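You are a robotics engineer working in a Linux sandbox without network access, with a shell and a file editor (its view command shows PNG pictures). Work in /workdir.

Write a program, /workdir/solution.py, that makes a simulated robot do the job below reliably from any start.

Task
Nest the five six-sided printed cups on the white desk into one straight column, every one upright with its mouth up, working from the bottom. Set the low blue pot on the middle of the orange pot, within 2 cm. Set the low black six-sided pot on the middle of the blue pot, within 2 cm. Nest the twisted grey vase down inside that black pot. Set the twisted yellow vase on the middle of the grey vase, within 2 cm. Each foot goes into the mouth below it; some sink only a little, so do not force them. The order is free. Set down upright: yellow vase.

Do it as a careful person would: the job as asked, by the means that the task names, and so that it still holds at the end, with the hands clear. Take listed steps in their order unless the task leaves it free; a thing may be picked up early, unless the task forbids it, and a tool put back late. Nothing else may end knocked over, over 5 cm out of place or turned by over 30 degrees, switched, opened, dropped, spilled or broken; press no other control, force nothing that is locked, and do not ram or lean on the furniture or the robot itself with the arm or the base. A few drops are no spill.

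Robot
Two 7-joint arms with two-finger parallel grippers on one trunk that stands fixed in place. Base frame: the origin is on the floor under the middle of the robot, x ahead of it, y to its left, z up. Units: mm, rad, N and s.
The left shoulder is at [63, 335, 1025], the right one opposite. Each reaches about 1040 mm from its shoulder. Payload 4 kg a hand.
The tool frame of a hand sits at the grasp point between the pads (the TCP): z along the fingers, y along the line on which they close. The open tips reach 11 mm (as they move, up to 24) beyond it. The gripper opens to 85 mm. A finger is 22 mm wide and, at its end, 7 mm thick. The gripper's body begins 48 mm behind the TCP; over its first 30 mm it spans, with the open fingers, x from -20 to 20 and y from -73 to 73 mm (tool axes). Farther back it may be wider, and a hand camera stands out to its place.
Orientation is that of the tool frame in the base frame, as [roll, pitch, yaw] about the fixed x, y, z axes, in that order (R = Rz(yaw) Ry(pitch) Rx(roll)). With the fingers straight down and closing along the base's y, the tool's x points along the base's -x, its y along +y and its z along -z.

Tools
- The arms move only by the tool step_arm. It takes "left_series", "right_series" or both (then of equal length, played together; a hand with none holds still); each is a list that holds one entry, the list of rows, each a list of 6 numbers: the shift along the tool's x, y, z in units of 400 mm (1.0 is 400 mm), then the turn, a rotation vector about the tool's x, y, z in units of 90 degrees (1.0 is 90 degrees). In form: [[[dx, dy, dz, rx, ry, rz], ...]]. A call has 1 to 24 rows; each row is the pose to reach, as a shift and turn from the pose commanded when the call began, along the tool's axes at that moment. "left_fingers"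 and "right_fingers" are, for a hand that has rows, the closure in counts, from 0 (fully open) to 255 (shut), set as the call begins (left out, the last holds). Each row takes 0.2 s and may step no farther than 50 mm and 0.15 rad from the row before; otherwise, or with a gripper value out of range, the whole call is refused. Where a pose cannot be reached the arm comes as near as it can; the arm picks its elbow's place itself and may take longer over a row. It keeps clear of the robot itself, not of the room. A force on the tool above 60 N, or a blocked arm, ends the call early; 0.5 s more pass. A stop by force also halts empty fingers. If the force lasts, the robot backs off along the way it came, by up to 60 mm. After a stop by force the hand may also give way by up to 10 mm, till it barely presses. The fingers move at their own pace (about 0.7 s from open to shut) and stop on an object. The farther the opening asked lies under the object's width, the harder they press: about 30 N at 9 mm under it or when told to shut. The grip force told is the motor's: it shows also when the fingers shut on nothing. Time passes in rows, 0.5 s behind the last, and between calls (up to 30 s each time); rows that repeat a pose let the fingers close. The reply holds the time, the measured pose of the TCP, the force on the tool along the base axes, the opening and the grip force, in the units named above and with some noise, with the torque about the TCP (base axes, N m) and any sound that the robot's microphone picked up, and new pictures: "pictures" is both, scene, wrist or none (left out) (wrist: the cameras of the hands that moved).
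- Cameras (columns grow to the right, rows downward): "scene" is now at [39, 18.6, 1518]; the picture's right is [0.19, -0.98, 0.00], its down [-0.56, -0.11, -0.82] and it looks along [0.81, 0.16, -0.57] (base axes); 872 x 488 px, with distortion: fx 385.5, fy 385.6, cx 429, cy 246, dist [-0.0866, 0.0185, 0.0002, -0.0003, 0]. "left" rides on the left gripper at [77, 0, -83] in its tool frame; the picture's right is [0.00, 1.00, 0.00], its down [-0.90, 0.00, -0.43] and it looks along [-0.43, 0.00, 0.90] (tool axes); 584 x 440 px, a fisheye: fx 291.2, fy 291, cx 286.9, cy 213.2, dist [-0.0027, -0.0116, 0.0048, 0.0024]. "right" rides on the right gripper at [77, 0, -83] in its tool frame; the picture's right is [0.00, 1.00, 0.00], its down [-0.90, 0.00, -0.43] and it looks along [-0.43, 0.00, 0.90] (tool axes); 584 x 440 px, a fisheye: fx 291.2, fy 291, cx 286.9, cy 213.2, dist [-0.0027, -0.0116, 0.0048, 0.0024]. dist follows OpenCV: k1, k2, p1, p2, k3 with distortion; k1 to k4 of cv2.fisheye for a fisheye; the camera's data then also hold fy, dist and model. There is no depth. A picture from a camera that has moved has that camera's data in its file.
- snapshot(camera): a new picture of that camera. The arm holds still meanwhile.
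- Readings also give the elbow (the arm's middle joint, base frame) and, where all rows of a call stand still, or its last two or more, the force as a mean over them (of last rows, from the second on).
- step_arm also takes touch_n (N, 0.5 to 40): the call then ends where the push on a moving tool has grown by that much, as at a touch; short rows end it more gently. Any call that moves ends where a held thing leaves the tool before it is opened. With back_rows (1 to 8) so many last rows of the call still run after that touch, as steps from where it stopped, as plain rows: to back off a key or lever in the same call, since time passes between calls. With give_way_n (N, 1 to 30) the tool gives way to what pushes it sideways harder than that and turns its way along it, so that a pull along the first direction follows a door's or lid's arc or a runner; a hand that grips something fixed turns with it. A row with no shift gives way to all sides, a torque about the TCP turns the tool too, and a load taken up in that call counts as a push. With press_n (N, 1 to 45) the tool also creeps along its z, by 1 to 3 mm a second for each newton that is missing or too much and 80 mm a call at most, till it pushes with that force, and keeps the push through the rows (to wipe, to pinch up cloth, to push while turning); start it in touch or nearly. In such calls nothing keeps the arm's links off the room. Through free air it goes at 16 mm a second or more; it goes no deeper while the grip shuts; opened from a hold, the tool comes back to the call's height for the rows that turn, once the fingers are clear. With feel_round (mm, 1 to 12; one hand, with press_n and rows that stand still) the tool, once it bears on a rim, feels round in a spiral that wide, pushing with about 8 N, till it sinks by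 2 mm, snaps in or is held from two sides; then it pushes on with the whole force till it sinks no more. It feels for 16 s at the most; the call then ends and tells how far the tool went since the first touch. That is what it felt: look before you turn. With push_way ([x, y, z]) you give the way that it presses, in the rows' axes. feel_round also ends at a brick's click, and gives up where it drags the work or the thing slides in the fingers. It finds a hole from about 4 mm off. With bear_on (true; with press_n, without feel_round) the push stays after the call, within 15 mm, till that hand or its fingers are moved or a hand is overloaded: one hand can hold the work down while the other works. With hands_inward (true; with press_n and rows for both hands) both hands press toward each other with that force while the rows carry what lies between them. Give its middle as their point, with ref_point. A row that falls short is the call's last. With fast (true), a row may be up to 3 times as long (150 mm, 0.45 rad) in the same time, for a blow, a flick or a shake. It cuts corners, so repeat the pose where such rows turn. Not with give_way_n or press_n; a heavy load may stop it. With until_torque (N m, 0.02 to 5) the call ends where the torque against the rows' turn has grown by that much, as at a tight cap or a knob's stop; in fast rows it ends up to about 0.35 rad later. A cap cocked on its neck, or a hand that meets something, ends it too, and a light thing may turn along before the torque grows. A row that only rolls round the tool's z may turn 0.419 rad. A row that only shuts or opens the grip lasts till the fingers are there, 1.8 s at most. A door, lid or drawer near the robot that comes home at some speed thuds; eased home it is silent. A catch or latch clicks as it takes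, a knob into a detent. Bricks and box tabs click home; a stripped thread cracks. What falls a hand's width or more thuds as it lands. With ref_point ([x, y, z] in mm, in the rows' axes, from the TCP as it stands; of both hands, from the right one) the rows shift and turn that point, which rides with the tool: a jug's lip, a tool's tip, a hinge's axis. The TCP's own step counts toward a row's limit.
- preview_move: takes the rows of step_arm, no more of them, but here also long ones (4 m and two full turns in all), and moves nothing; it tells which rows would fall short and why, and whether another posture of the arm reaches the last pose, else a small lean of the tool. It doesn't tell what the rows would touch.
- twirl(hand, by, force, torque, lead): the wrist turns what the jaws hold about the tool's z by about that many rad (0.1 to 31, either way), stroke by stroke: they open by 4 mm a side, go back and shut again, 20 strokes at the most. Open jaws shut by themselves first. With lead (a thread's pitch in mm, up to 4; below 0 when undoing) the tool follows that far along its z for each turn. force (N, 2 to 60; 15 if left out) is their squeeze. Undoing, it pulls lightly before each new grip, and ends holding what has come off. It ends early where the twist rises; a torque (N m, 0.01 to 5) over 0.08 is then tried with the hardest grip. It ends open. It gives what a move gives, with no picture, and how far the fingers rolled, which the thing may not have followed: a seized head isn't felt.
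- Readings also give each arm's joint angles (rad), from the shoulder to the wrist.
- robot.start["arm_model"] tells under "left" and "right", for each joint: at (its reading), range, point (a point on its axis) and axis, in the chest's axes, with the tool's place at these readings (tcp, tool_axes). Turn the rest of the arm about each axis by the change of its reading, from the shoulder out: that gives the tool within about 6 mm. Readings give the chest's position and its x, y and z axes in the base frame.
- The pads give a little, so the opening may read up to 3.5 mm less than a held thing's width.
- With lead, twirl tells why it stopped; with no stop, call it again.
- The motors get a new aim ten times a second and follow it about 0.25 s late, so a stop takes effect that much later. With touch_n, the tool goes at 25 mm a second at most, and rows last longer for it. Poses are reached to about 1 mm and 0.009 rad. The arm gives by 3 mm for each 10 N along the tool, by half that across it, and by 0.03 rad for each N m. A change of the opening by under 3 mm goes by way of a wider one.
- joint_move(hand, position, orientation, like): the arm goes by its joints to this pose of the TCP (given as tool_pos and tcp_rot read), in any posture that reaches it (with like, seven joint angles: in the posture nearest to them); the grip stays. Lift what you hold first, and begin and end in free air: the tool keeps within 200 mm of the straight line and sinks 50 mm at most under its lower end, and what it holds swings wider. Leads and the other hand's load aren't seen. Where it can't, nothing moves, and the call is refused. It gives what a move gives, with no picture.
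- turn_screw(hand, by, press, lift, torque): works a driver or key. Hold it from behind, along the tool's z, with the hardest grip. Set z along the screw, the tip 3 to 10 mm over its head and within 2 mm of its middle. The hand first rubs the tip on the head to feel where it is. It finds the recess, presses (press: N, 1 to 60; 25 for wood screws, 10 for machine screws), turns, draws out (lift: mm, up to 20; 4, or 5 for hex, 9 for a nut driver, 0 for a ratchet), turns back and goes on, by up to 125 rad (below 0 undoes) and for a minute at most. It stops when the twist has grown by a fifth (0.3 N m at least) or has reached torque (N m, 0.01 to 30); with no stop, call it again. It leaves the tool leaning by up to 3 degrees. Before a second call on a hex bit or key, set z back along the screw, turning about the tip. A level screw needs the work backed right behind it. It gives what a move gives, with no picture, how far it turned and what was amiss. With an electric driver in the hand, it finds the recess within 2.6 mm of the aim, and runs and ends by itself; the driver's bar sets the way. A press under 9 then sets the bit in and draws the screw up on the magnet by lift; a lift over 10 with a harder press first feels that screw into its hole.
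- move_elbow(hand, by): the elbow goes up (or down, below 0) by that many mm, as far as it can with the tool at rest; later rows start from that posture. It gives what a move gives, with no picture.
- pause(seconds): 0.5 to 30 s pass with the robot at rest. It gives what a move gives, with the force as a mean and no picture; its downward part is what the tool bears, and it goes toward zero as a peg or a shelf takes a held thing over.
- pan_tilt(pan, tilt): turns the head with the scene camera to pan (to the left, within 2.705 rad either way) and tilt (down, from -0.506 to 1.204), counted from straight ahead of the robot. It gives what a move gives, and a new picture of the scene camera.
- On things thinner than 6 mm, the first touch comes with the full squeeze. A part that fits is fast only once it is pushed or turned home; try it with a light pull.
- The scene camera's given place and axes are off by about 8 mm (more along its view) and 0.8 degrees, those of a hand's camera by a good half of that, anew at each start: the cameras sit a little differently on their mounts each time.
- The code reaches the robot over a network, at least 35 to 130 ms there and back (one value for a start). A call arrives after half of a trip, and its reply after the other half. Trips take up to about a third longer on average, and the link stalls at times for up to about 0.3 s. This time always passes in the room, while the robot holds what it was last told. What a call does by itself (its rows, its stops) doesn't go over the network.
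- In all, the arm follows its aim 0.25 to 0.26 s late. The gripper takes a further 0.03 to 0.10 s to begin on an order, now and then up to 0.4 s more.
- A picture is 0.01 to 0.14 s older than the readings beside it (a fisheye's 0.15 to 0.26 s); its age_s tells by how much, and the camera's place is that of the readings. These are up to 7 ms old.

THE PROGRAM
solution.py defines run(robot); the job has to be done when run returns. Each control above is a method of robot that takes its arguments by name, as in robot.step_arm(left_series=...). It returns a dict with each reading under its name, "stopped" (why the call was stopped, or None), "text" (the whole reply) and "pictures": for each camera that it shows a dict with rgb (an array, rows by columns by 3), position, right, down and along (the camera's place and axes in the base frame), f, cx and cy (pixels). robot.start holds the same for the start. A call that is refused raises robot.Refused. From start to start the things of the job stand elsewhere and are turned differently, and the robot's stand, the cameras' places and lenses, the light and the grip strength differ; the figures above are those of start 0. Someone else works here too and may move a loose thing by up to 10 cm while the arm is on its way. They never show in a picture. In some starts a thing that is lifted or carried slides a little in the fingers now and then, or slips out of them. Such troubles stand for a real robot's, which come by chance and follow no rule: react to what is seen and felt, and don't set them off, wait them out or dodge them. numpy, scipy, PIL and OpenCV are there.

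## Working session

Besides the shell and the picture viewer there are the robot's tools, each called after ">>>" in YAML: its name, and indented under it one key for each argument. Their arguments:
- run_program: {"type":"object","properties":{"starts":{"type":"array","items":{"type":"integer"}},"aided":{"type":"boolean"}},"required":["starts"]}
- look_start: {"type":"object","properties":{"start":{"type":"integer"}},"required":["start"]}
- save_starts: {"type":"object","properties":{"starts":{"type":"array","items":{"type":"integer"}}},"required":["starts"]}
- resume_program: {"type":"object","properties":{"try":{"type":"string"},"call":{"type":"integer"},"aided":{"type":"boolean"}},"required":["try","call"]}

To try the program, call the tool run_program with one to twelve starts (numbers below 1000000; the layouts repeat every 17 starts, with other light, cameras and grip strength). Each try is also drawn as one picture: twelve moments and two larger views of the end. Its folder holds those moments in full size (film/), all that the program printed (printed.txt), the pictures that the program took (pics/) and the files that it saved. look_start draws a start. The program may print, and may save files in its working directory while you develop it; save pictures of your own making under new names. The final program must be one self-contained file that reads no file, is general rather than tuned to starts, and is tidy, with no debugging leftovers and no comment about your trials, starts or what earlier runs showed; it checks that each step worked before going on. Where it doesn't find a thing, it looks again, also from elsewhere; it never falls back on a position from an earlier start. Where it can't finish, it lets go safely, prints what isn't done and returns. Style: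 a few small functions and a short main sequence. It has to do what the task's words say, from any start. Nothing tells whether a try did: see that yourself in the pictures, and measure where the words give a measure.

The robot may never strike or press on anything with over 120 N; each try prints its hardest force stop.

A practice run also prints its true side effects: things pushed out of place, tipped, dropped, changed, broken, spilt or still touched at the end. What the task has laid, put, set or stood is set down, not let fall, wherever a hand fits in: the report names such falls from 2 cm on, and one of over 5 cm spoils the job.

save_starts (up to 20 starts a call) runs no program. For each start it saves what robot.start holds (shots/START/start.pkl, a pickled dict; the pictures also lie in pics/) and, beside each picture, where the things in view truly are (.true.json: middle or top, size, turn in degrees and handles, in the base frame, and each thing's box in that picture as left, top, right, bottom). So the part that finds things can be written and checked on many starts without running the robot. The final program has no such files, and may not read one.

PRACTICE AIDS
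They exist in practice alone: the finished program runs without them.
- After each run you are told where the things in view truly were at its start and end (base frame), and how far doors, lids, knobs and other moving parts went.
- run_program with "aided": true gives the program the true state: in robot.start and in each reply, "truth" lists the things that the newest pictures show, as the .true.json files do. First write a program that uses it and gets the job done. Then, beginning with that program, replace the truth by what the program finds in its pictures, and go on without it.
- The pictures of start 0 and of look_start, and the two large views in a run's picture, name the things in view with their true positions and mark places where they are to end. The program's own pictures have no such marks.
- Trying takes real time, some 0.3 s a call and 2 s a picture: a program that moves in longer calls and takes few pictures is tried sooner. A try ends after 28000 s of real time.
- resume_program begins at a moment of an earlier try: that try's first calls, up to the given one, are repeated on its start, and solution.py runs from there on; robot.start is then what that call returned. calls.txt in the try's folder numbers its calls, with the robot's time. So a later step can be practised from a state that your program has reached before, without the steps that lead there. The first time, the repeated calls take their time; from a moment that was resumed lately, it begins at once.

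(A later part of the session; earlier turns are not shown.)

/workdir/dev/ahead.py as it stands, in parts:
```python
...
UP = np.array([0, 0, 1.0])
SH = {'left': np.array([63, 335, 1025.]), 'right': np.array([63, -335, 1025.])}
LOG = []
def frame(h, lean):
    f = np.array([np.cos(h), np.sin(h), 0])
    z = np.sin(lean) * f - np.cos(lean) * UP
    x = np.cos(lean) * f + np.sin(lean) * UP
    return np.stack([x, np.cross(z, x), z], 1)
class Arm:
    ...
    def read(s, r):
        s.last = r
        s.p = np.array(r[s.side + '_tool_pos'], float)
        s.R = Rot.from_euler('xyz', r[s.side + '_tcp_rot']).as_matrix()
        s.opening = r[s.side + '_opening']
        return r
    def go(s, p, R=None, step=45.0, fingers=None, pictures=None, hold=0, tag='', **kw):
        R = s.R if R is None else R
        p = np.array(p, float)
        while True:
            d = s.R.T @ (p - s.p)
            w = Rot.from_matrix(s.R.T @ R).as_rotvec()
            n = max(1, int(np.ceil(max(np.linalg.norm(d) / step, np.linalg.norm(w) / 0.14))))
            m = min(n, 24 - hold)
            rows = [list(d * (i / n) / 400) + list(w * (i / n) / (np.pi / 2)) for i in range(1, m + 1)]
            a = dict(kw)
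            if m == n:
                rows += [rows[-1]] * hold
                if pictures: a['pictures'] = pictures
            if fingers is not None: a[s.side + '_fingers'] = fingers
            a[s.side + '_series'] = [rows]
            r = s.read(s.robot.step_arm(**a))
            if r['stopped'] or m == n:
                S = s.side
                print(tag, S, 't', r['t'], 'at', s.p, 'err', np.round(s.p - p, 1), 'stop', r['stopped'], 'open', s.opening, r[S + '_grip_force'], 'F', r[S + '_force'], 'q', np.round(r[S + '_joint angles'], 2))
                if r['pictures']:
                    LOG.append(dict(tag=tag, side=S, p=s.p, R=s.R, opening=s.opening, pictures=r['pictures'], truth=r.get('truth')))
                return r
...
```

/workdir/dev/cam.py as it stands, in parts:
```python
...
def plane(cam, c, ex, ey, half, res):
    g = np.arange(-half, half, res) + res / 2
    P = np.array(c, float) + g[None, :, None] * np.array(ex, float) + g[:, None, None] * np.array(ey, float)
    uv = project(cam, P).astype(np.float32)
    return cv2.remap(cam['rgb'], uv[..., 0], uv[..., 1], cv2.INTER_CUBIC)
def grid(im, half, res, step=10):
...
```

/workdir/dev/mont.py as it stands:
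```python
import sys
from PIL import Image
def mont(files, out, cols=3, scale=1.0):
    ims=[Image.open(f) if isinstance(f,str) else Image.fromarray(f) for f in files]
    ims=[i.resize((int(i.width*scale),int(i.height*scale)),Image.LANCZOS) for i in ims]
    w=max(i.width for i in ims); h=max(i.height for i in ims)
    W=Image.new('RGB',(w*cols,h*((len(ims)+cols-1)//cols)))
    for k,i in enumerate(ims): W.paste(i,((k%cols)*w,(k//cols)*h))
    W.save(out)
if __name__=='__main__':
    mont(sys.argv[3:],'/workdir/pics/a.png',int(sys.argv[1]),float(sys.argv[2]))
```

```bash
cd /workdir; ls runs; for d in runs/004* ; do grep -v "^turn\|^park\|^away" $d/printed.txt | sed 's/stopped in row \([0-9]*\).*tool got/TOUCH\1/; s/ q \[.*//; s/\.0\b//g; s/stop None//' | cut -c1-260; done
```

```text
002_start0
003_start0
004_start0
004_start3
[650, 21, 817] y30 t0 [790, 845] | [794, -74, 817] y-33 t0 [790, 845] | [674, -270, 817] y1 t0 [790, 845] | [735, 294, 829] y18 t0 [790, 868] | [783, 83, 843] y21 t0 [790, 896]
== blue right [25.         26.94228207 23.94228207] 667.9654612500727
blue_far right t 16.5 at [ 595.6   -5.  1029.2] err [-0.9  1.2 -0.8]  open 85.2 0 F [-0.6, -0.2, 0.7]
[650, 21, 817] y30 t0 [790, 845] | [794, -74, 817] y-33 t0 [790, 845] | [674, -270, 817] y1 t0 [790, 845] | [735, 294, 829] y18 t0 [790, 868] | [783, 83, 843] y21 t0 [790, 896]
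blue_pre right t 18.1 at [648.6  21.  893.7] err [-1.4  0.  -0.8]  open 85.2 0.1 F [0.2, -0.5, -0.3]
[650, 21, 817] y30 t0 [790, 845] | [794, -74, 817] y-33 t0 [790, 845] | [674, -270, 817] y1 t0 [790, 845] | [735, 294, 829] y18 t0 [790, 868] | [783, 83, 843] y21 t0 [790, 896]
blue_pre2 right t 19.1 at [650.5  21.3 875.4] err [0.5 0.3 0.9]  open 85.2 0.1 F [0.9, -0.3, -0.1]
blue_at right t 20.4 at [650.   20.1 844.1] err [ 0.  -0.9 -0.4]  open 85.2 0 F [0.2, -0.8, -0.5]
[650, 21, 817] y30 t0 [790, 845] | [794, -74, 817] y-33 t0 [790, 845] | [674, -270, 817] y1 t0 [790, 845] | [735, 294, 829] y18 t0 [790, 868] | [783, 83, 843] y21 t0 [790, 896]
blue_shut right t 22 at [650.5  21.4 845. ] err [0.5 0.4 0.5]  open 75.6 30.3 F [-0.4, -0.1, 0.4]
[651, 22, 818] y30 t0 [790, 845] | [794, -74, 817] y-33 t0 [790, 845] | [674, -270, 817] y1 t0 [790, 845] | [735, 294, 829] y18 t0 [790, 868] | [783, 83, 843] y21 t0 [790, 896]
blue_lift right t 24.2 at [649.5  20.9 964.6] err [-0.5 -0.1 -1.4]  open 75.6 29.7 F [0.2, 1.1, 0.4]
[650, 21, 937] y30 t0 [910, 965] | [794, -74, 817] y-33 t0 [790, 845] | [674, -270, 817] y1 t0 [790, 845] | [735, 294, 829] y18 t0 [790, 868] | [783, 83, 843] y21 t0 [790, 896]
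blue_near right t 26.6 at [ 693.6 -119.5  966.8] err [ 0.1 -0.9  0.8]  open 75.6 29.6 F [0, 0, -0.6]
[694, -119, 940] y27 t0 [912, 967] | [794, -74, 817] y-33 t0 [790, 845] | [674, -270, 817] y1 t0 [790, 845] | [735, 294, 829] y18 t0 [790, 868] | [783, 83, 843] y21 t0 [790, 896]
blue_over right t 28.7 at [792.9 -74.8 908.9] err [-0.7 -0.3  0.1]  open 75.6 30 F [0.1, -0.2, 0.1]
[793, -75, 882] y27 t0 [854, 909] | [794, -74, 817] y-33 t0 [790, 845] | [674, -270, 817] y1 t0 [790, 845] | [735, 294, 829] y18 t0 [790, 868] | [783, 83, 843] y21 t0 [790, 896]
blue_over right t 29.7 at [794.8 -73.9 909. ] err [ 0.9 -0.1  0.1]  open 75.6 30.2 F [0.3, 1, -1]
[795, -74, 882] y27 t0 [854, 910] | [794, -74, 817] y-33 t0 [790, 845] | [674, -270, 817] y1 t0 [790, 845] | [735, 294, 829] y18 t0 [790, 868] | [783, 83, 843] y21 t0 [790, 896]
blue_down right t 31.1 at [795.2 -73.3 899.8] err [ 0.4  0.6 70.8] stop TOUCH4 open 75.6 29.9 F [1.2, -0.2, 0.7]
[796, -73, 873] y27 t0 [845, 900] | [794, -74, 818] y-33 t0 [790, 845] | [674, -270, 817] y1 t0 [790, 845] | [735, 294, 829] y18 t0 [790, 868] | [783, 83, 843] y21 t0 [790, 896]
blue_open right t 32.7 at [795.2 -73.2 899.8] err [0.  0.1 0. ]  open 85.4 0.1 F [-0.4, 0.3, -0.9]
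[791, -77, 868] y32 t17 [829, 906] | [794, -74, 817] y-33 t0 [790, 845] | [674, -270, 817] y1 t0 [790, 845] | [735, 294, 829] y18 t0 [790, 868] | [783, 83, 843] y21 t0 [790, 896]
blue_after right t 34.3 at [794.8 -73.  959.6] err [-0.4  0.2 -0.2]  open 85.4 0.1 F [-0.8, 0, 0]
[791, -77, 868] y32 t17 [829, 906] | [794, -74, 817] y-33 t0 [790, 845] | [674, -270, 817] y1 t0 [790, 845] | [735, 294, 829] y18 t0 [790, 868] | [783, 83, 843] y21 t0 [790, 896]
== black right [25.         -2.70672036 28.29327964] 680.3048588808276
black_far right t 38.8 at [ 613.4 -267.4 1032. ] err [-0.7 -0.2  2. ]  open 85.4 0.2 F [0.2, 0.4, -0.2]
[791, -77, 868] y32 t17 [829, 906] | [794, -74, 817] y-33 t0 [790, 845] | [674, -270, 817] y1 t0 [790, 845] | [735, 294, 829] y18 t0 [790, 868] | [783, 83, 843] y21 t0 [790, 896]
black_pre right t 40.4 at [ 674.  -269.9  893.8] err [ 0.   0.1 -0.7]  open 85.4 0 F [0.7, 0.1, -0.5]
[791, -77, 868] y32 t17 [829, 906] | [794, -74, 817] y-33 t0 [790, 845] | [674, -270, 817] y1 t0 [790, 845] | [735, 294, 829] y18 t0 [790, 868] | [783, 83, 843] y21 t0 [790, 896]
black_pre2 right t 41.4 at [ 673.5 -269.6  874.7] err [-0.5  0.4  0.2]  open 85.4 0 F [-0.2, 0.3, -0.2]
black_at right t 42.7 at [ 674.3 -270.   843.8] err [ 0.3  0.  -0.7]  open 85.4 0 F [-0.8, 0.7, 0]
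[791, -77, 868] y32 t17 [829, 906] | [794, -74, 817] y-33 t0 [790, 845] | [674, -270, 817] y1 t0 [790, 845] | [735, 294, 829] y18 t0 [790, 868] | [783, 83, 843] y21 t0 [790, 896]
black_shut right t 44.3 at [ 674.8 -270.2  845.5] err [ 0.8 -0.2  1. ]  open 75.6 29.4 F [-0.9, -0.7, 2.6]
[791, -77, 868] y32 t17 [829, 906] | [794, -74, 817] y-33 t0 [790, 845] | [674, -270, 817] y0 t0 [790, 845] | [735, 294, 829] y18 t0 [790, 868] | [783, 83, 843] y21 t0 [790, 896]
black_lift right t 46.5 at [ 674.  -270.6  965.3] err [ 0.  -0.6 -0.7]  open 75.6 30.2 F [-0.2, -0.7, -1.1]
[791, -77, 868] y32 t17 [829, 906] | [794, -74, 817] y-33 t0 [790, 845] | [673, -271, 937] y1 t1 [909, 965] | [735, 294, 829] y18 t0 [790, 868] | [783, 83, 843] y21 t0 [790, 896]
black_near right t 48.9 at [ 694.4 -127.7  967.3] err [0.3 1.4 1.3]  open 75.6 30.7 F [0.5, 0, 0.4]
[791, -77, 868] y32 t17 [829, 906] | [794, -74, 817] y-33 t0 [790, 845] | [694, -128, 939] y32 t0 [911, 967] | [735, 294, 829] y18 t0 [790, 868] | [783, 83, 843] y21 t0 [790, 896]
black_over right t 51 at [791.  -77.6 961.2] err [-0.4 -0.9 -0.1]  open 75.6 29.8 F [0.3, -0.5, 0.2]
[791, -77, 867] y32 t17 [829, 906] | [794, -74, 817] y-33 t0 [790, 845] | [791, -78, 933] y32 t0 [905, 961] | [735, 294, 829] y18 t0 [790, 868] | [783, 83, 843] y21 t0 [790, 896]
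black_over right t 52 at [791.1 -76.6 961.3] err [0.1 0.  0.1]  open 75.6 29.1 F [-0.3, -0.3, -0.4]
[791, -77, 867] y32 t17 [829, 906] | [794, -74, 817] y-33 t0 [790, 845] | [790, -77, 933] y31 t1 [905, 961] | [735, 294, 829] y18 t0 [790, 868] | [783, 83, 843] y21 t0 [790, 896]
black_down right t 53.8 at [791.2 -76.8 943.5] err [ 0.1 -0.2 62.2] stop TOUCH6 open 75.6 29.1 F [0.2, -0.4, 0.5]
[794, -75, 865] y38 t1 [836, 893] | [794, -75, 817] y-33 t0 [790, 845] | [793, -76, 915] y32 t5 [884, 946] | [735, 294, 829] y18 t0 [790, 868] | [783, 83, 843] y21 t0 [790, 896]
black_open right t 55.3 at [791.5 -76.7 944.5] err [0.3 0.1 1. ]  open 85.1 0 F [0, -0.3, 0.2]
[794, -75, 865] y38 t1 [836, 893] | [794, -75, 817] y-33 t0 [790, 845] | [793, -76, 916] y32 t5 [885, 946] | [735, 294, 829] y18 t0 [790, 868] | [783, 83, 843] y21 t0 [790, 896]
black_after right t 57.3 at [ 790.9  -76.  1004.2] err [-0.6  0.7 -0.3]  open 85.1 0.1 F [0.5, -0.2, -0.6]
[794, -75, 865] y38 t1 [836, 893] | [794, -75, 817] y-33 t0 [790, 845] | [793, -76, 916] y32 t5 [885, 946] | [735, 294, 829] y18 t0 [790, 868] | [783, 83, 843] y21 t0 [790, 896]
== grey left [ 45.          -3.49139675 -29.38010705] 660.375409834428
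grey_far left t 64.1 at [ 673.8  296.4 1029.3] err [-1.3 -1.3 -0.7]  open 85.3 0.2 F [0, -0.4, -0.7]
[794, -75, 865] y38 t1 [836, 893] | [794, -75, 817] y-33 t0 [790, 845] | [793, -76, 916] y32 t5 [885, 946] | [735, 294, 829] y18 t0 [790, 868] | [783, 83, 843] y21 t0 [790, 896]
grey_pre left t 65.5 at [735.6 293.7 918.7] err [ 0.6 -0.3  0.7]  open 85.3 0.1 F [0.7, -0.9, 0.1]
[794, -75, 865] y38 t1 [836, 893] | [794, -75, 817] y-33 t0 [790, 845] | [793, -76, 916] y32 t5 [885, 946] | [735, 294, 829] y18 t0 [790, 868] | [783, 83, 843] y21 t0 [790, 896]
grey_pre2 left t 66.5 at [735.6 293.8 898.2] err [ 0.6 -0.2  0.2]  open 85.3 0.1 F [-0.1, -0.7, -0.9]
grey_at left t 67.8 at [733.8 293.9 863.9] err [-1.2 -0.1 -1.1]  open 85.3 0 F [-0.2, 0.4, -0.6]
[794, -75, 865] y38 t1 [836, 893] | [794, -75, 817] y-33 t0 [790, 845] | [793, -76, 916] y32 t5 [885, 946] | [735, 294, 829] y18 t0 [790, 868] | [783, 83, 843] y21 t0 [790, 896]
grey_shut left t 69.4 at [735.1 294.6 865.1] err [0.1 0.6 0.1]  open 62.8 29.5 F [0.3, 0.3, 1.1]
[794, -75, 865] y38 t1 [836, 893] | [794, -75, 817] y-33 t0 [790, 845] | [793, -76, 916] y32 t5 [885, 946] | [736, 295, 829] y18 t0 [790, 868] | [783, 83, 843] y21 t0 [790, 896]
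grey_lift left t 72 at [ 735.7  293.2 1037.3] err [ 0.7 -0.8  0.8]  open 62.8 30 F [0.9, 0.6, -0.5]
[794, -75, 865] y38 t1 [836, 893] | [794, -75, 817] y-33 t0 [790, 845] | [793, -76, 916] y32 t5 [885, 946] | [736, 293, 1001] y18 t0 [962, 1041] | [783, 83, 843] y21 t0 [790, 896]
grey_near left t 76 at [ 698.2  -21.7 1036. ] err [ 1.1  0.3 -0.5]  open 62.8 29.9 F [-0.4, 0.4, -0.3]
[794, -75, 865] y38 t1 [836, 893] | [794, -75, 817] y-33 t0 [790, 845] | [793, -76, 916] y32 t5 [885, 946] | [698, -22, 1000] y-7 t0 [961, 1039] | [783, 83, 843] y21 t0 [790, 896]
grey_over left t 78 at [ 792.7  -76.  1027.5] err [-0.5 -0.3 -1. ]  open 62.8 29.7 F [-0.1, -0.3, -0.1]
[794, -75, 865] y38 t1 [836, 893] | [794, -75, 817] y-33 t0 [790, 845] | [793, -76, 916] y32 t5 [885, 946] | [793, -76, 991] y-8 t0 [952, 1031] | [783, 83, 843] y21 t0 [790, 896]
grey_over left t 78.9 at [ 792.4  -75.7 1029.7] err [-0.3  0.3  0.7]  open 62.8 30.5 F [0.1, 0.3, -0.4]
[794, -75, 865] y38 t1 [836, 893] | [794, -75, 817] y-33 t0 [790, 845] | [793, -76, 916] y32 t5 [885, 946] | [793, -76, 994] y-8 t0 [955, 1033] | [783, 83, 843] y21 t0 [790, 896]
grey_down left t 83.4 at [793.6 -76.  961.7] err [ 1.2 -0.3 12. ] stop TOUCH19 open 62.8 29.6 F [-0.2, -1.4, 0.4]
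[794, -76, 862] y44 t1 [833, 891] | [793, -77, 817] y-31 t0 [790, 845] | [794, -76, 911] y36 t0 [884, 939] | [794, -76, 926] y-8 t0 [887, 965] | [783, 83, 843] y21 t0 [790, 896]
grey_open left t 85.2 at [793.6 -76.  961.7] err [0. 0. 0.]  open 85.5 0 F [0.6, -0.2, 0.6]
[794, -76, 862] y44 t1 [833, 891] | [793, -77, 817] y-31 t0 [790, 845] | [794, -76, 911] y36 t0 [884, 939] | [794, -76, 926] y-8 t0 [887, 965] | [783, 83, 843] y21 t0 [790, 896]
grey_after left t 86.8 at [ 793.4  -76.3 1022.1] err [-0.2 -0.3  0.4]  open 85.5 0 F [-0.5, -0.6, -0.5]
[794, -76, 862] y44 t1 [833, 891] | [793, -77, 817] y-31 t0 [790, 845] | [794, -76, 911] y36 t0 [884, 939] | [794, -76, 926] y-8 t0 [887, 965] | [783, 83, 843] y21 t0 [790, 896]
== yellow right [35.         30.13754587 19.50970279] 686.2077873941461
yellow_far right t 96.2 at [ 730.4   51.8 1030.8] err [-0.7 -1.1  0.8]  open 85.1 0 F [-0.4, 0.1, 0]
[794, -76, 862] y44 t1 [833, 891] | [793, -77, 817] y-31 t0 [790, 845] | [794, -76, 911] y36 t0 [884, 939] | [794, -76, 926] y-8 t0 [887, 965] | [783, 83, 843] y21 t0 [790, 896]
yellow_pre right t 97.6 at [783.9  83.4 944.5] err [ 0.9  0.4 -1.5]  open 85.1 0.1 F [0.5, -0.2, 0.5]
[794, -76, 862] y44 t1 [833, 891] | [793, -77, 817] y-31 t0 [790, 845] | [794, -76, 911] y36 t0 [884, 939] | [794, -76, 926] y-8 t0 [887, 965] | [783, 83, 843] y21 t0 [790, 896]
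yellow_pre2 right t 98.8 at [782.8  83.  926.6] err [-0.2  0.   0.6]  open 85.1 0.1 F [0.2, -0.1, -1.1]
yellow_at right t 100.3 at [782.8  82.8 892.9] err [-0.2 -0.2 -0.1]  open 85.1 0.1 F [0.2, 0.5, 0.5]
[794, -76, 862] y44 t1 [833, 891] | [793, -77, 817] y-31 t0 [790, 845] | [794, -76, 911] y36 t0 [884, 939] | [794, -76, 926] y-8 t0 [887, 965] | [783, 83, 843] y21 t0 [790, 896]
yellow_shut right t 101.9 at [783.4  83.  893.5] err [0.4 0.  0.5]  open 62.3 29.3 F [0.4, 0.2, 0.9]
[794, -76, 862] y44 t1 [833, 891] | [793, -77, 817] y-31 t0 [790, 845] | [794, -76, 911] y36 t0 [884, 939] | [794, -76, 926] y-8 t0 [887, 965] | [784, 83, 843] y21 t0 [790, 896]
yellow_lift right t 104.7 at [ 783.2   82.8 1085.5] err [ 0.2 -0.2 -0.5]  open 62.3 29.1 F [0.4, 0.5, -0.1]
[794, -76, 862] y44 t1 [833, 891] | [793, -77, 817] y-31 t0 [790, 845] | [794, -76, 911] y36 t0 [884, 939] | [794, -76, 926] y-8 t0 [887, 965] | [783, 83, 1035] y20 t0 [982, 1088]
yellow_near right t 107.8 at [ 689.9 -112.2 1086.1] err [-0.4  0.5  0.1]  open 62.3 29.4 F [0.5, 0.2, 0.5]
[794, -76, 862] y44 t1 [833, 891] | [793, -77, 817] y-31 t0 [790, 845] | [794, -76, 911] y36 t0 [884, 939] | [794, -76, 926] y-8 t0 [887, 965] | [690, -112, 1035] y10 t0 [982, 1089]
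yellow_over right t 110.5 at [ 793.6  -75.4 1079.6] err [-0.3  0.8  0.5]  open 62.3 29.2 F [-0.4, -0.6, -0.3]
[794, -76, 862] y44 t1 [833, 891] | [793, -77, 817] y-31 t0 [790, 845] | [794, -76, 911] y36 t0 [884, 939] | [794, -76, 926] y-8 t0 [887, 965] | [794, -75, 1029] y9 t0 [976, 1082]
yellow_over right t 111.5 at [ 793.9  -76.7 1078. ] err [ 0.3 -0.3 -0.6]  open 62.3 29.5 F [-0.1, 0.4, -0.9]
[794, -76, 862] y44 t1 [833, 891] | [793, -77, 817] y-31 t0 [790, 845] | [794, -76, 911] y36 t0 [884, 939] | [794, -76, 926] y-8 t0 [887, 965] | [794, -76, 1028] y9 t0 [974, 1081]
yellow_down right t 114.2 at [ 793.5  -76.2 1048.2] err [-0.4  0.5 50.2] stop TOUCH10 open 62.3 29.6 F [-0.9, 0, -0.7]
[793, -76, 862] y45 t1 [833, 890] | [793, -77, 817] y-30 t0 [790, 845] | [794, -76, 911] y37 t1 [883, 939] | [794, -76, 926] y-6 t1 [886, 965] | [794, -76, 998] y9 t0 [944, 1051]
yellow_open right t 115.9 at [ 793.5  -76.1 1049.2] err [0.  0.1 1. ]  open 85.3 0.1 F [-0.8, 0.2, 0.7]
[793, -76, 862] y45 t1 [833, 890] | [793, -77, 817] y-30 t0 [790, 845] | [794, -76, 911] y37 t1 [883, 939] | [794, -76, 926] y-6 t1 [886, 966] | [794, -76, 997] y9 t0 [944, 1050]
yellow_after right t 117.7 at [ 793.6  -76.3 1108.5] err [ 0.1 -0.2 -0.7]  open 85.3 0.1 F [-0.1, -0.1, 0.1]
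[793, -76, 862] y45 t1 [833, 890] | [793, -77, 817] y-30 t0 [790, 845] | [794, -76, 911] y37 t1 [883, 939] | [794, -76, 926] y-6 t1 [886, 966] | [794, -76, 997] y9 t0 [944, 1050]
[599, 346, 817] y-62 t0 [790, 845] | [586, 5, 817] y20 t0 [790, 845] | [682, -278, 817] y144 t0 [790, 845] | [616, 213, 829] y32 t0 [790, 868] | [714, 59, 843] y-102 t0 [790, 896]
== blue left [ 25.          3.4623871 -34.5376129] 516.6831667312982
blue_far left t 15.9 at [ 537.4  342.8 1029.9] err [-1.7  0.4 -0.1]  open 85.3 0.1 F [-0.7, -0.3, -0.2]
[599, 346, 817] y-62 t0 [790, 845] | [586, 5, 817] y20 t0 [790, 845] | [682, -278, 817] y144 t0 [790, 845] | [616, 213, 829] y32 t0 [790, 868] | [714, 59, 843] y-102 t0 [790, 896]
blue_pre left t 17.5 at [599.3 345.9 894.7] err [ 0.3 -0.1  0.2]  open 85.3 0 F [0.3, -1.1, -0.7]
[599, 346, 817] y-62 t0 [790, 845] | [586, 5, 817] y20 t0 [790, 845] | [682, -278, 817] y144 t0 [790, 845] | [616, 213, 829] y32 t0 [790, 868] | [714, 59, 843] y-102 t0 [790, 896]
blue_pre2 left t 19.2 at [601.1 344.9 875.1] err [ 2.1 -1.1  0.6]  open 85.3 0.1 F [-0.6, -0.8, 0.4]
blue_at left t 20.6 at [598.3 346.1 843.4] err [-0.7  0.1 -1.1]  open 85.3 0 F [-0.4, 1.2, 0]
[599, 346, 817] y-62 t0 [790, 845] | [586, 5, 817] y20 t0 [790, 845] | [682, -278, 817] y144 t0 [790, 845] | [616, 213, 829] y32 t0 [790, 868] | [714, 59, 843] y-102 t0 [790, 896]
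blue_shut left t 22.2 at [599.4 346.2 844.8] err [0.4 0.2 0.3]  open 74.9 41.5 F [-0.5, 0.1, -0.7]
[600, 346, 818] y-62 t0 [790, 845] | [586, 5, 817] y20 t0 [790, 845] | [682, -278, 817] y144 t0 [790, 845] | [616, 213, 829] y32 t0 [790, 868] | [714, 59, 843] y-102 t0 [790, 896]
blue_lift left t 24.4 at [598.1 346.2 965.7] err [-0.9  0.2 -0.3]  open 74.9 41.1 F [-0.6, 0.3, -0.3]
[598, 346, 939] y-61 t0 [911, 967] | [586, 5, 817] y20 t0 [790, 845] | [682, -278, 817] y144 t0 [790, 845] | [616, 213, 829] y32 t0 [790, 868] | [714, 59, 843] y-102 t0 [790, 896]
blue_near left t 28.1 at [495.   67.7 965.3] err [-0.4  0.3 -0.7]  open 74.9 41.4 F [-0.8, 0.1, 0]
[495, 68, 938] y-99 t0 [910, 966] | [586, 5, 817] y20 t0 [790, 845] | [682, -278, 817] y144 t0 [790, 845] | [616, 213, 829] y32 t0 [790, 868] | [714, 59, 843] y-102 t0 [790, 896]
blue_over left t 30.3 at [586.5   3.9 910.6] err [ 0.5 -0.8  1.3]  open 75.1 39.8 F [-0.5, 1, -0.2]
[586, 4, 883] y-102 t1 [855, 912] | [586, 5, 817] y20 t0 [790, 845] | [682, -278, 817] y144 t0 [790, 845] | [616, 213, 829] y32 t0 [790, 868] | [714, 59, 843] y-102 t0 [790, 896]
blue_over left t 31.3 at [586.3   4.9 909.4] err [-0.2  0.  -0.2]  open 75.1 40.4 F [-0.3, 0.6, -0.2]
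[586, 5, 882] y-103 t0 [854, 910] | [586, 5, 817] y20 t0 [790, 845] | [682, -278, 817] y144 t0 [790, 845] | [616, 213, 829] y32 t0 [790, 868] | [714, 59, 843] y-102 t0 [790, 896]
blue_down left t 32.7 at [586.6   4.8 898.9] err [ 0.3 -0.1 69.5] stop TOUCH4 open 75.1 40.2 F [0.2, 0.5, -0.4]
[586, 5, 872] y-103 t0 [844, 899] | [586, 5, 817] y19 t0 [790, 845] | [682, -278, 817] y144 t0 [790, 845] | [616, 213, 829] y32 t0 [790, 868] | [714, 59, 843] y-102 t0 [790, 896]
blue_open left t 34.3 at [586.7   4.8 899.9] err [0.1 0.  1. ]  open 85.2 0 F [0.5, 0.3, 0.4]
[586, 5, 869] y-104 t1 [841, 897] | [586, 5, 817] y19 t0 [790, 845] | [682, -278, 817] y144 t0 [790, 845] | [616, 213, 829] y32 t0 [790, 868] | [714, 59, 843] y-102 t0 [790, 896]
blue_after left t 35.9 at [587.2   4.3 960.5] err [ 0.5 -0.5  0.6]  open 85.2 0 F [-0.7, -0.8, 0.4]
[586, 5, 869] y-104 t1 [841, 897] | [586, 5, 817] y19 t0 [790, 845] | [682, -278, 817] y144 t0 [790, 845] | [616, 213, 829] y32 t0 [790, 868] | [714, 59, 843] y-102 t0 [790, 896]
== black right [25.        -6.8555471 45.1444529] 544.0323204754526
black_far right t 42.4 at [ 622.4 -270.6 1028.7] err [-0.   0.2 -1.3]  open 85.4 0.2 F [0, -0.2, 0.2]
[586, 5, 869] y-104 t1 [841, 897] | [586, 5, 817] y19 t0 [790, 845] | [682, -278, 817] y144 t0 [790, 845] | [616, 213, 829] y32 t0 [790, 868] | [714, 59, 843] y-102 t0 [790, 896]
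black_pre right t 44 at [ 681.4 -278.6  895.4] err [-0.6 -0.6  0.9]  open 85.4 0 F [-0.1, -0.4, -0.6]
[586, 5, 869] y-104 t1 [841, 897] | [586, 5, 817] y19 t0 [790, 845] | [682, -278, 817] y144 t0 [790, 845] | [616, 213, 829] y32 t0 [790, 868] | [714, 59, 843] y-102 t0 [790, 896]
black_pre2 right t 45 at [ 682.4 -278.6  874.7] err [ 0.4 -0.6  0.2]  open 85.4 0 F [0, -0.8, 0.3]
black_at right t 46.3 at [ 682.  -276.9  844.8] err [0.  1.1 0.3]  open 85.4 0.1 F [-0.7, -0.5, -1]
[586, 5, 869] y-104 t1 [841, 897] | [586, 5, 817] y19 t0 [790, 845] | [682, -278, 817] y144 t0 [790, 845] | [616, 213, 829] y32 t0 [790, 868] | [714, 59, 843] y-102 t0 [790, 896]
black_shut right t 47.9 at [ 683.  -278.3  845.2] err [ 1.  -0.3  0.7]  open 75.7 42.4 F [-0.1, 0.3, 0.7]
[586, 5, 869] y-104 t1 [841, 897] | [586, 5, 817] y19 t0 [790, 845] | [683, -278, 817] y145 t0 [790, 845] | [616, 213, 829] y32 t0 [790, 868] | [714, 59, 843] y-102 t0 [790, 896]
black_lift right t 50.1 at [ 682.2 -277.3  966. ] err [ 0.2  0.7 -0.5]  open 75.7 42.3 F [0.2, 1, -0.5]
[586, 5, 869] y-104 t1 [841, 897] | [586, 5, 817] y19 t0 [790, 845] | [683, -277, 938] y145 t0 [911, 966] | [616, 213, 829] y32 t0 [790, 868] | [714, 59, 843] y-102 t0 [790, 896]
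black_near right t 52.5 at [ 584.2 -162.4  965.4] err [ 75.8 -89.4  -1.1] stop stopped in row 10 (right hand): the held thing left the tool; the commanded pose is now the measured one open 0 32.7 F [-0.2, 0.4, -0.5]
[586, 5, 869] y-104 t1 [841, 897] | [586, 5, 817] y19 t0 [790, 845] | [678, -210, 817] y-84 t0 [790, 845] | [616, 213, 829] y32 t0 [790, 868] | [714, 59, 843] y-102 t0 [790, 896]
LOST
lost right t 54.3 at [ 584.6 -163.7  965.3] err [ 0.4 -1.3 -0.1]  open 0 33.2 F [-0.1, -0.4, -0.8]
```

```bash
cd /workdir; cat >> dev/cam.py <<'EOF'
def load(path):
    import json
    from PIL import Image
    c = json.load(open(path + '.json'))
    for k in ('position', 'right', 'down', 'along', 'dist'): c[k] = np.array(c[k], float)
    c['rgb'] = np.array(Image.open(path + '.png').convert('RGB'))
    return c
EOF
tail -2 runs/003_start0/calls.txt; python3 -c "
import sys
sys.path.insert(0,'dev')
from cam import *
from PIL import Image
c=load('runs/003_start0/pics/034_right')
Image.fromarray(grid(plane(c,(780,0,845),(0,-1,0),(-1,0,0),60,0.25),60,0.25)).save('pics/a.png')
"
```

```text
25 51.2 s step_arm
26 53.0 s step_arm
```

View /workdir/pics/a.png

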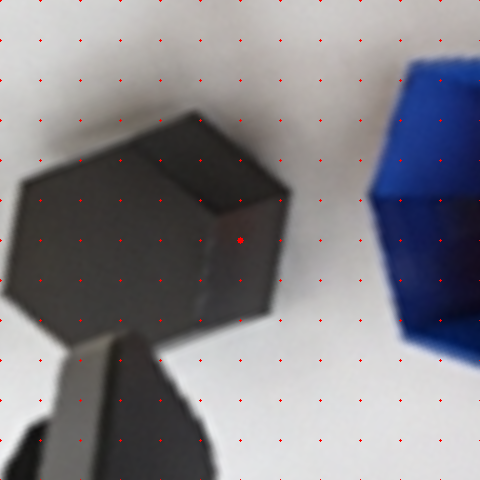

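```bash
cd /workdir; sed -i "s/^                print(tag, S/                if tag: print(tag, S/" dev/ahead.py; cat > dev/a3.py <<'EOF'
def run(robot):
    L, Rr = Arm(robot, 'left'), Arm(robot, 'right')
    def jm(a, p, R):
        r = a.read(robot.joint_move(hand=a.side, position=list(map(float, p)), orientation=list(Rot.from_matrix(R).as_euler('xyz'))))
        a.go(p, R, hold=1)
    Rr.go([400, -350, 1100])
    RL = np.stack([[0, 0, 1.], np.cross([0, -1., 0], [0, 0, 1.]), [0, -1., 0]], 1)
    RR = np.stack([[0, 0, 1.], np.cross([0, 1., 0], [0, 0, 1.]), [0, 1., 0]], 1)
    jm(Rr, [450, -150, 1150], RR)
    for name, c, H, tip in (('pot', (599, 346, 845), 55, 15.9), ('grey', (616, 213, 868), 78, 19.8), ('yellow', (714, 59, 896), 106, 19.8)):
        c = np.array(c, float)
        h = np.arctan2(*(c - SH['left'])[1::-1])
        lean = 0.0 if name != 'yellow' else 0.3
        R0 = frame(h, lean)
        A = frame(h, 0).T @ R0
        jm(L, c + [-60, 0, 110], R0)
        L.go(c + UP * 35, R0, fingers=0, hold=1)
        L.go(c, R0, step=10, hold=1)
        L.go(c, R0, fingers=255, hold=4)
        print(name, 'top', L.opening)
        off = L.p - c
        L.go(c + UP * 20, R0, step=10)
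        L.go(c + [-60, 0, 110], R0, step=20)
        jm(L, [450, 60, 1150], RL @ A)
        if L.opening < 30:
            print('lost'); continue
        foot = L.p + np.array([0, -H, 0])
        out = []
        for d, roll in [(d, 0) for d in (1.5, 3, 5, 8, 12, 17, 23, 30)] + [(5, a) for a in (4, 8, 12, 16, 20, 24, 28, 32)]:
            R = RR @ Rot.from_euler('z', roll, degrees=True).as_matrix()
            p = foot + np.array([0, d - tip, 0])
            Rr.go(p, R, step=20, fingers=0, hold=1)
            r = Rr.go(Rr.p, Rr.R, fingers=int(255 * (1 - (66 if name == 'pot' else 50) / 85)), hold=3)
            out.append((round(Rr.p[1] + tip - foot[1], 1), roll, Rr.opening, r['right_grip_force']))
            Rr.go(Rr.p, Rr.R, fingers=0, hold=1)
        print(out)
        Rr.go([450, -150, 1150], RR, pictures='wrist')
        jm(L, c + [-60, 0, 110], R0)
        L.go(c + UP * 20, R0)
        L.go(c + UP * 2, R0, step=10)
        L.go(L.p, R0, fingers=0, hold=3)
        L.go(c + UP * 30, R0)
        L.go(c + [-60, 0, 110], R0)
EOF
cat dev/ahead.py dev/a3.py > solution.py
```

```text
(no output)
```

>>> run_program:
  starts: [20]
  aided: true

```text
start 20: the program crashed; ended at 229 s after 141 calls; force stops 0; side effects: g printed vase is still touched; picture: runs/005_start20/film.png
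truly, at the start (base frame, mm): printed pot middle [599.0, 346.0, 817.0], turned -62.0 degrees; printed pot middle [586.0, 5.0, 817.0], turned 20.0 degrees; printed pot middle [682.0, -278.0, 817.0], turned 144.0 degrees; printed vase middle [616.0, 213.0, 829.0], turned 32.0 degrees; printed vase middle [714.0, 59.0, 843.0], turned -102.0 degrees
truly, at the end (base frame, mm): printed pot middle [597.0, 346.0, 817.0], turned -62.0 degrees; printed pot middle [586.0, 5.0, 817.0], turned 20.0 degrees; printed pot middle [682.0, -278.0, 817.0], turned 144.0 degrees; printed vase middle [616.0, 214.0, 829.0], turned 32.0 degrees; printed vase middle [654.0, 59.0, 953.0], turned -102.0 degrees; safety goggles middle [970.0, 70.0, 827.0], turned -70.0 degrees; notebook middle [900.0, 370.0, 796.0], turned -78.0 degrees
pot top 75.8
[(np.float64(2.1), 0, 66.5, 0.1), (np.float64(3.5), 0, 66.4, 0.0), (np.float64(5.2), 0, 66.5, 0.0), (np.float64(7.3), 0, 66.6, 0.0), (np.float64(12.2), 0, 66.4, 0.1), (np.float64(16.7), 0, 66.0, 0.2), (np.float64(22.9), 0, 66.6, 0.3), (np.float64(29.3), 0, 67.9, 3.6), (np.float64(5.0), 4, 66.1, 0.0), (np.float64(4.9), 8, 66.4, 0.0), (np.float64(4.8), 12, 66.9, 0.1), (np.float64(4.8), 16, 66.4, 0.0), (np.float64(5.4), 20, 66.5, 0.0), (np.float64(5.2), 24, 66.2, 0.1), (np.float64(5.0), 28, 66.5, 0.1), (np.float64(4.7), 32, 66.2, 0.0)]
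grey top 61.4
[(np.float64(2.9), 0, 50.7, 0.0), (np.float64(2.3), 0, 50.4, 0.1), (np.float64(5.8), 0, 50.5, 0.0), (np.float64(8.1), 0, 50.4, 0.0), (np.float64(12.2), 0, 50.3, 0.0), (np.float64(16.1), 0, 50.5, 0.1), (np.float64(22.7), 0, 50.4, 0.6), (np.float64(30.6), 0, 52.0, 5.0), (np.float64(5.3), 4, 50.3, 0.0), (np.float64(4.1), 8, 50.0, 0.1), (np.float64(5.1), 12, 50.0, 0.1), (np.float64(5.0), 16, 50.1, 0.2), (np.float64(5.7), 20, 49.9, 0.0), (np.float64(4.6), 24, 50.0, 0.0), (np.float64(5.5), 28, 50.3, 0.0), (np.float64(4.1), 32, 49.8, 0.1)]
yellow top 62.4
Traceback (most recent call last):
  File "solution.py", line 68, in run
    jm(L, [450, 60, 1150], RL @ A)
    ~~^^^^^^^^^^^^^^^^^^^^^^^^^^^^
  File "solution.py", line 48, in jm
    r = a.read(robot.joint_move(hand=a.side, position=list(map(float, p)), orientation=list(Rot.from_matrix(R).as_euler('xyz'))))
               ~~~~~~~~~~~~~~~~^^^^^^^^^^^^^^^^^^^^^^^^^^^^^^^^^^^^^^^^^^^^^^^^^^^^^^^^^^^^^^^^^^^^^^^^^^^^^^^^^^^^^^^^^^^^^^^^^
Refused: it found no way there; nothing moved
```

```bash
cd /workdir; python3 -c "
import pickle,sys
sys.path.insert(0,'dev')
from mont import mont
L=pickle.load(open('runs/004_start0/log.pkl','rb'))
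D={e['tag']:e for e in L}
mont([D[t]['pictures'][D[t]['side']]['rgb'] for t in ['black_near','grey_pre','grey_near','yellow_near','yellow_over','yellow_after']],'pics/a.png',3,1.0)
"
```

```text
(no output)
```

View /workdir/pics/a.png

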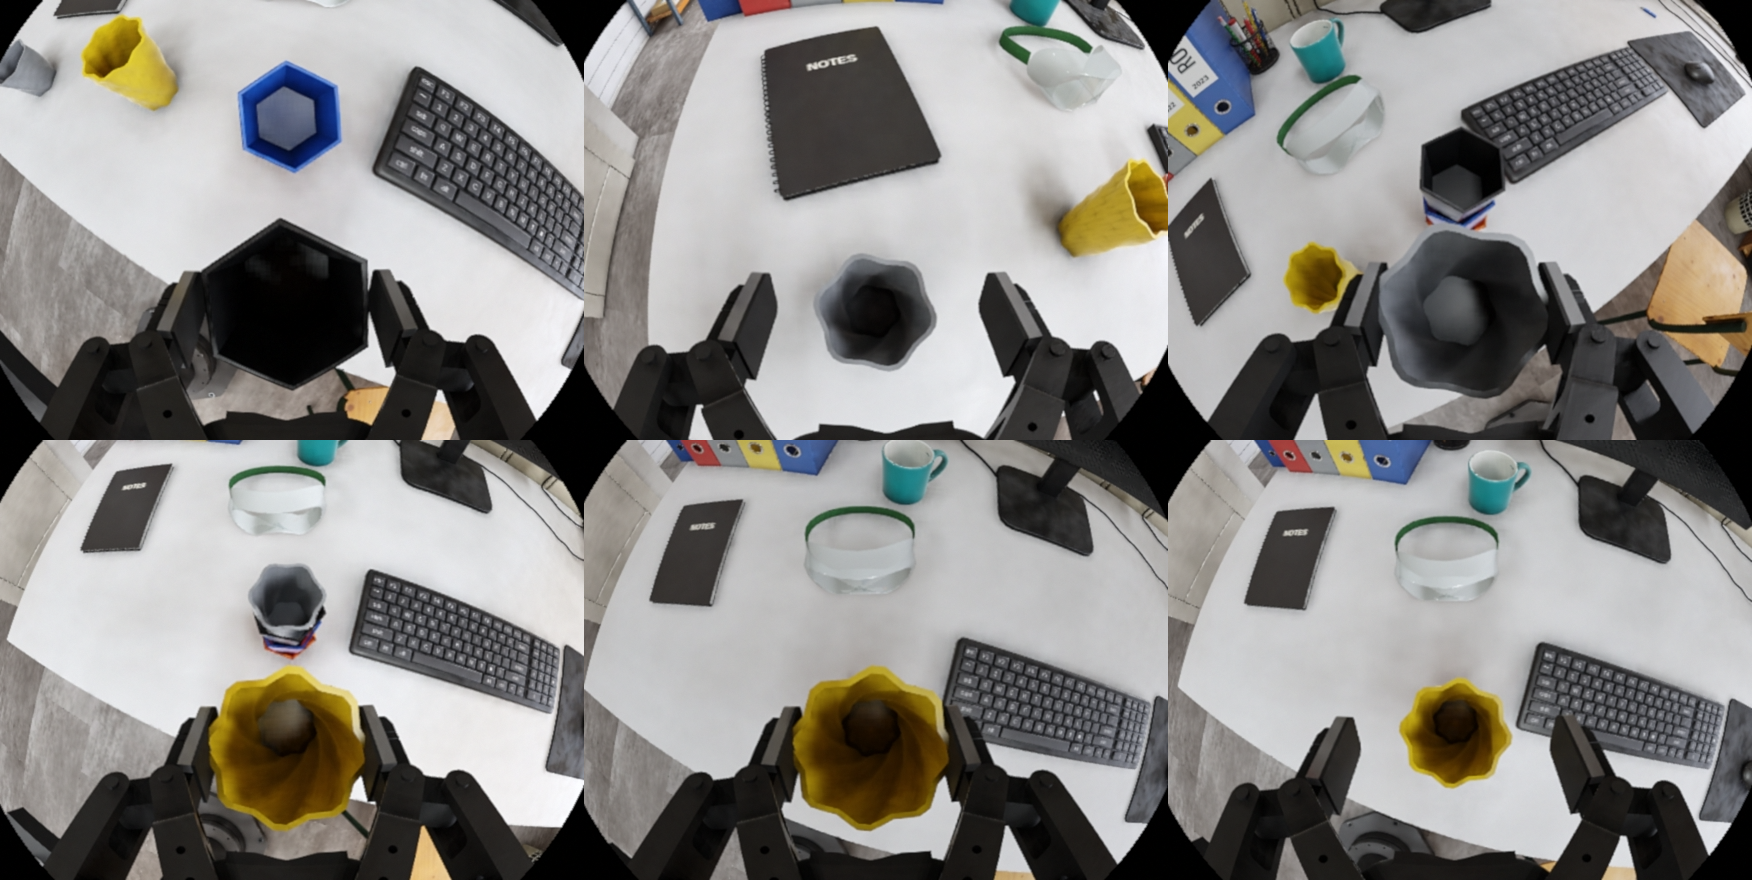

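```bash
cd /workdir; cat > dev/a4.py <<'EOF'
def run(robot):
    try: main(robot)
    finally: pickle.dump(LOG, open('log.pkl', 'wb'))
def main(robot):
    arms = {k: Arm(robot, k) for k in SH}
    names = ['blue', 'orange', 'black', 'grey', 'yellow']
    park = {}
    for k, a in arms.items():
        sg = 1 if k == 'left' else -1
        a.go([420, sg * 330, 1150], frame(np.pi + sg * 1.7, 0))
        park[k] = (np.array([560, sg * 400, 1080.]), frame(-sg * 0.35, 0.6))
        r = a.go(*park[k], hold=2, pictures='wrist')
    r = robot.pan_tilt(pan=0, tilt=0.75)
    LOG.append(dict(tag='survey', pictures=r['pictures'], truth=r['truth']))
    T = [t for t in r['truth'] if 'printed' in t['name']]
    cups = {n: np.array(t['centre'][:2] + [t['foot_top_z'][1]]) for n, t in zip(names, T)}
    for side, ns in (('left', ['grey', 'yellow', 'blue']), ('right', ['black', 'orange'])):
        a = arms[side]
        for n in ns:
            c = cups[n]
            h = np.arctan2(*(c - SH[side])[1::-1])
            for dh, lean, back, up in ((0, 0.75, 0, 85), (0.7, 0.6, 70, 90), (-0.7, 0.7, 60, 80), (0, 1.1, 150, 80)):
                f = frame(h + dh, 0)[:, 0]
                a.go(np.r_[(c - back * f)[:2], max(c[2] + up, 945)], frame(h + dh, lean), hold=2, pictures='wrist')
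                LOG[-1]['tag'] = n
        a.go(a.p + UP * 80)
        a.go(*park[side])
    if TEST:
        a = arms['right']
        a.go([700, -200, 1000], frame(0.2, 0.7), hold=2)
        rng = np.random.default_rng(0)
        for size in (0, 0.5, 1, 2, 5, 20):
            E = []
            for i in range(8):
                d = rng.normal(size=3); d *= size / np.linalg.norm(d)
                p, R = a.p + d, a.R
                a.go(p, R, hold=1 if i < 4 else 5, step=10)
                E.append(np.r_[a.p - p, np.degrees(Rot.from_matrix(a.R @ R.T).magnitude())])
            print(size, np.round(np.array(E), 1).tolist())
EOF
sed -i "s/^                if r\['pictures'\]:/                if r['pictures']:/" dev/ahead.py
(cat dev/ahead.py; echo "TEST=True"; cat dev/a4.py) > solution.py
```

```text
(no output)
```

>>> run_program:
  starts: [21,28]
  aided: true

```text
start 21: the program ran to its end; ended at 141 s after 78 calls; force stops 0; side effects: none; picture: runs/006_start21/film.png
truly, at the start (base frame, mm): printed pot middle [715.0, -10.0, 817.0], turned 169.0 degrees; printed pot middle [703.0, -113.0, 817.0], turned 80.0 degrees; printed pot middle [698.0, -285.0, 817.0], turned 35.0 degrees; printed vase middle [683.0, 328.0, 829.0], turned -69.0 degrees; printed vase middle [864.0, -103.0, 843.0], turned 80.0 degrees
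truly, at the end (base frame, mm): printed pot middle [715.0, -10.0, 817.0], turned 169.0 degrees; printed pot middle [703.0, -113.0, 817.0], turned 80.0 degrees; printed pot middle [698.0, -285.0, 817.0], turned 35.0 degrees; printed vase middle [683.0, 328.0, 829.0], turned -69.0 degrees; printed vase middle [864.0, -103.0, 843.0], turned 80.0 degrees; keyboard middle [880.0, -380.0, 803.0], turned -87.0 degrees; safety goggles middle [1020.0, 20.0, 827.0], turned -70.0 degrees
0 [[0.0, 0.0, 0.1, 0.1], [0.0, 0.0, -0.1, 0.1], [0.0, 0.0, 0.0, 0.1], [0.0, 0.0, 0.0, 0.1], [0.0, 0.0, 0.0, 0.0], [0.0, 0.0, 0.0, 0.0], [0.0, 0.0, 0.0, 0.1], [0.0, 0.0, 0.0, 0.1]]
0.5 [[0.8, -0.0, 0.2, 0.0], [0.4, 0.2, 0.1, 0.0], [1.4, 0.3, 0.1, 0.0], [-0.5, 0.7, -0.3, 0.0], [0.4, -0.1, 0.1, 0.1], [0.3, 0.1, -0.2, 0.1], [-0.5, -0.3, -0.1, 0.1], [0.5, -0.1, 0.6, 0.1]]
1 [[0.2, 0.7, 0.7, 0.0], [-0.2, -0.4, -0.3, 0.1], [1.1, 0.9, 0.8, 0.1], [-0.8, -0.6, 0.3, 0.1], [1.4, -0.6, -0.7, 0.1], [-0.9, 0.3, -0.4, 0.0], [0.5, -0.8, -0.1, 0.0], [-0.1, 1.2, 0.6, 0.0]]
2 [[-0.9, -0.5, 0.4, 0.1], [0.4, -0.2, -0.1, 0.0], [0.1, 0.0, -0.3, 0.1], [-0.2, -0.5, -0.4, 0.1], [0.3, 0.6, 0.0, 0.1], [-0.1, -0.3, -0.2, 0.1], [0.3, -0.2, -0.8, 0.0], [0.4, 0.9, -0.4, 0.1]]
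5 [[-0.8, -0.2, 0.3, 0.1], [0.2, 0.1, 1.0, 0.1], [0.2, 0.1, -0.8, 0.1], [0.2, 0.3, -0.1, 0.1], [-0.7, -0.0, 0.8, 0.1], [-0.1, -0.4, 0.7, 0.1], [0.1, 0.1, -1.3, 0.1], [0.3, 0.1, 0.3, 0.1]]
20 [[0.1, -0.2, -1.4, 0.1], [-2.8, 0.1, 0.4, 0.1], [1.1, 0.5, 0.1, 0.0], [-1.0, -0.4, -0.6, 0.0], [1.4, 0.7, 1.1, 0.1], [0.1, -0.9, -0.1, 0.0], [-0.8, 0.3, -0.1, 0.1], [-0.4, -0.9, -0.2, 0.1]]

start 28: the program ran to its end; ended at 142 s after 78 calls; force stops 0; side effects: none; picture: runs/006_start28/film.png
truly, at the start (base frame, mm): printed pot middle [643.0, 62.0, 817.0], turned -159.0 degrees; printed pot middle [759.0, -72.0, 817.0], turned -26.0 degrees; printed pot middle [642.0, -180.0, 817.0], turned -38.0 degrees; printed vase middle [671.0, 349.0, 829.0], turned -40.0 degrees; printed vase middle [688.0, 227.0, 843.0], turned -76.0 degrees
truly, at the end (base frame, mm): printed pot middle [643.0, 62.0, 817.0], turned -159.0 degrees; printed pot middle [759.0, -72.0, 817.0], turned -26.0 degrees; printed pot middle [642.0, -180.0, 817.0], turned -38.0 degrees; printed vase middle [671.0, 349.0, 829.0], turned -40.0 degrees; printed vase middle [688.0, 227.0, 843.0], turned -76.0 degrees; safety goggles middle [970.0, -30.0, 827.0], turned -70.0 degrees; keyboard middle [830.0, -430.0, 803.0], turned -87.0 degrees
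0 [[0.1, 0.0, -0.3, 0.0], [0.0, 0.0, 0.1, 0.0], [0.0, 0.1, 0.0, 0.0], [0.0, -0.1, 0.0, 0.0], [0.0, 0.1, 0.0, 0.0], [0.0, 0.0, 0.0, 0.0], [0.0, 0.0, 0.0, 0.0], [0.0, 0.0, 0.0, 0.0]]
0.5 [[-0.3, 0.1, -0.9, 0.0], [0.3, 0.2, -1.2, 0.1], [0.3, 0.0, -0.9, 0.1], [-0.3, -0.2, -0.2, 0.1], [-0.6, 1.2, -0.3, 0.1], [-0.2, 0.3, 0.4, 0.0], [-0.4, -0.2, -0.1, 0.0], [0.1, -0.3, -0.4, 0.0]]
1 [[-0.2, -0.7, -0.2, 0.1], [-0.0, 0.1, 0.8, 0.1], [-0.1, -0.2, -0.5, 0.0], [0.6, 0.7, -0.7, 0.1], [0.2, -0.5, 0.3, 0.1], [0.8, -0.5, 0.4, 0.0], [-0.8, 0.4, -0.2, 0.0], [0.9, 0.8, -0.5, 0.0]]
2 [[0.4, -0.4, 0.5, 0.0], [-0.5, 1.0, -1.2, 0.0], [-0.3, 0.1, 0.7, 0.1], [0.1, -0.7, 0.4, 0.1], [0.8, -0.9, -0.6, 0.0], [0.5, 0.1, 0.1, 0.0], [0.1, 0.0, 0.3, 0.0], [-0.3, 0.8, -0.3, 0.0]]
5 [[-0.3, -0.0, 0.8, 0.0], [-1.7, 0.2, 0.2, 0.0], [0.5, 0.3, -0.3, 0.0], [-1.2, -0.4, -1.1, 0.1], [0.8, 0.1, 0.1, 0.0], [-0.3, -1.0, 0.3, 0.1], [0.2, -0.0, -0.2, 0.0], [-0.7, 0.6, 1.1, 0.0]]
20 [[-0.0, -1.9, -0.9, 0.1], [1.0, -0.5, -0.5, 0.1], [-0.3, 0.6, 1.6, 0.0], [0.0, 1.8, 0.9, 0.0], [1.3, 0.1, -0.6, 0.0], [-0.3, -1.1, -0.5, 0.0], [-0.2, 1.0, -0.1, 0.1], [0.4, 0.1, -0.3, 0.1]]
```

```bash
cd /workdir; python3 -c "
import pickle,sys
sys.path.insert(0,'dev')
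from mont import mont
from cam import *
L=pickle.load(open('runs/004_start0/log.pkl','rb'))
D={e['tag']:e for e in L}
def pic(t): return D[t]['pictures'][D[t]['side']]
a=plane(pic('grey_at'),(734,297,868),(0,-1,0),(-1,0,0),42,0.14)
b=plane(pic('yellow_at'),(787,82,896),(0,-1,0),(-1,0,0),42,0.14)
L=pickle.load(open('runs/006_start28/log.pkl','rb'))
st=np.array([e['pictures']['left']['rgb'] for e in L if 'left' in e['pictures']]).max(0)
c=cv2.resize((255*(st[250:440,20:290]/255.)**0.5).astype('uint8'),None,fx=3,fy=3,interpolation=cv2.INTER_CUBIC)
mont([grid(a,42,0.14),grid(b,42,0.14),c[:, 60:]],'pics/a.png',3,0.85)
"
```

```text
(no output)
```

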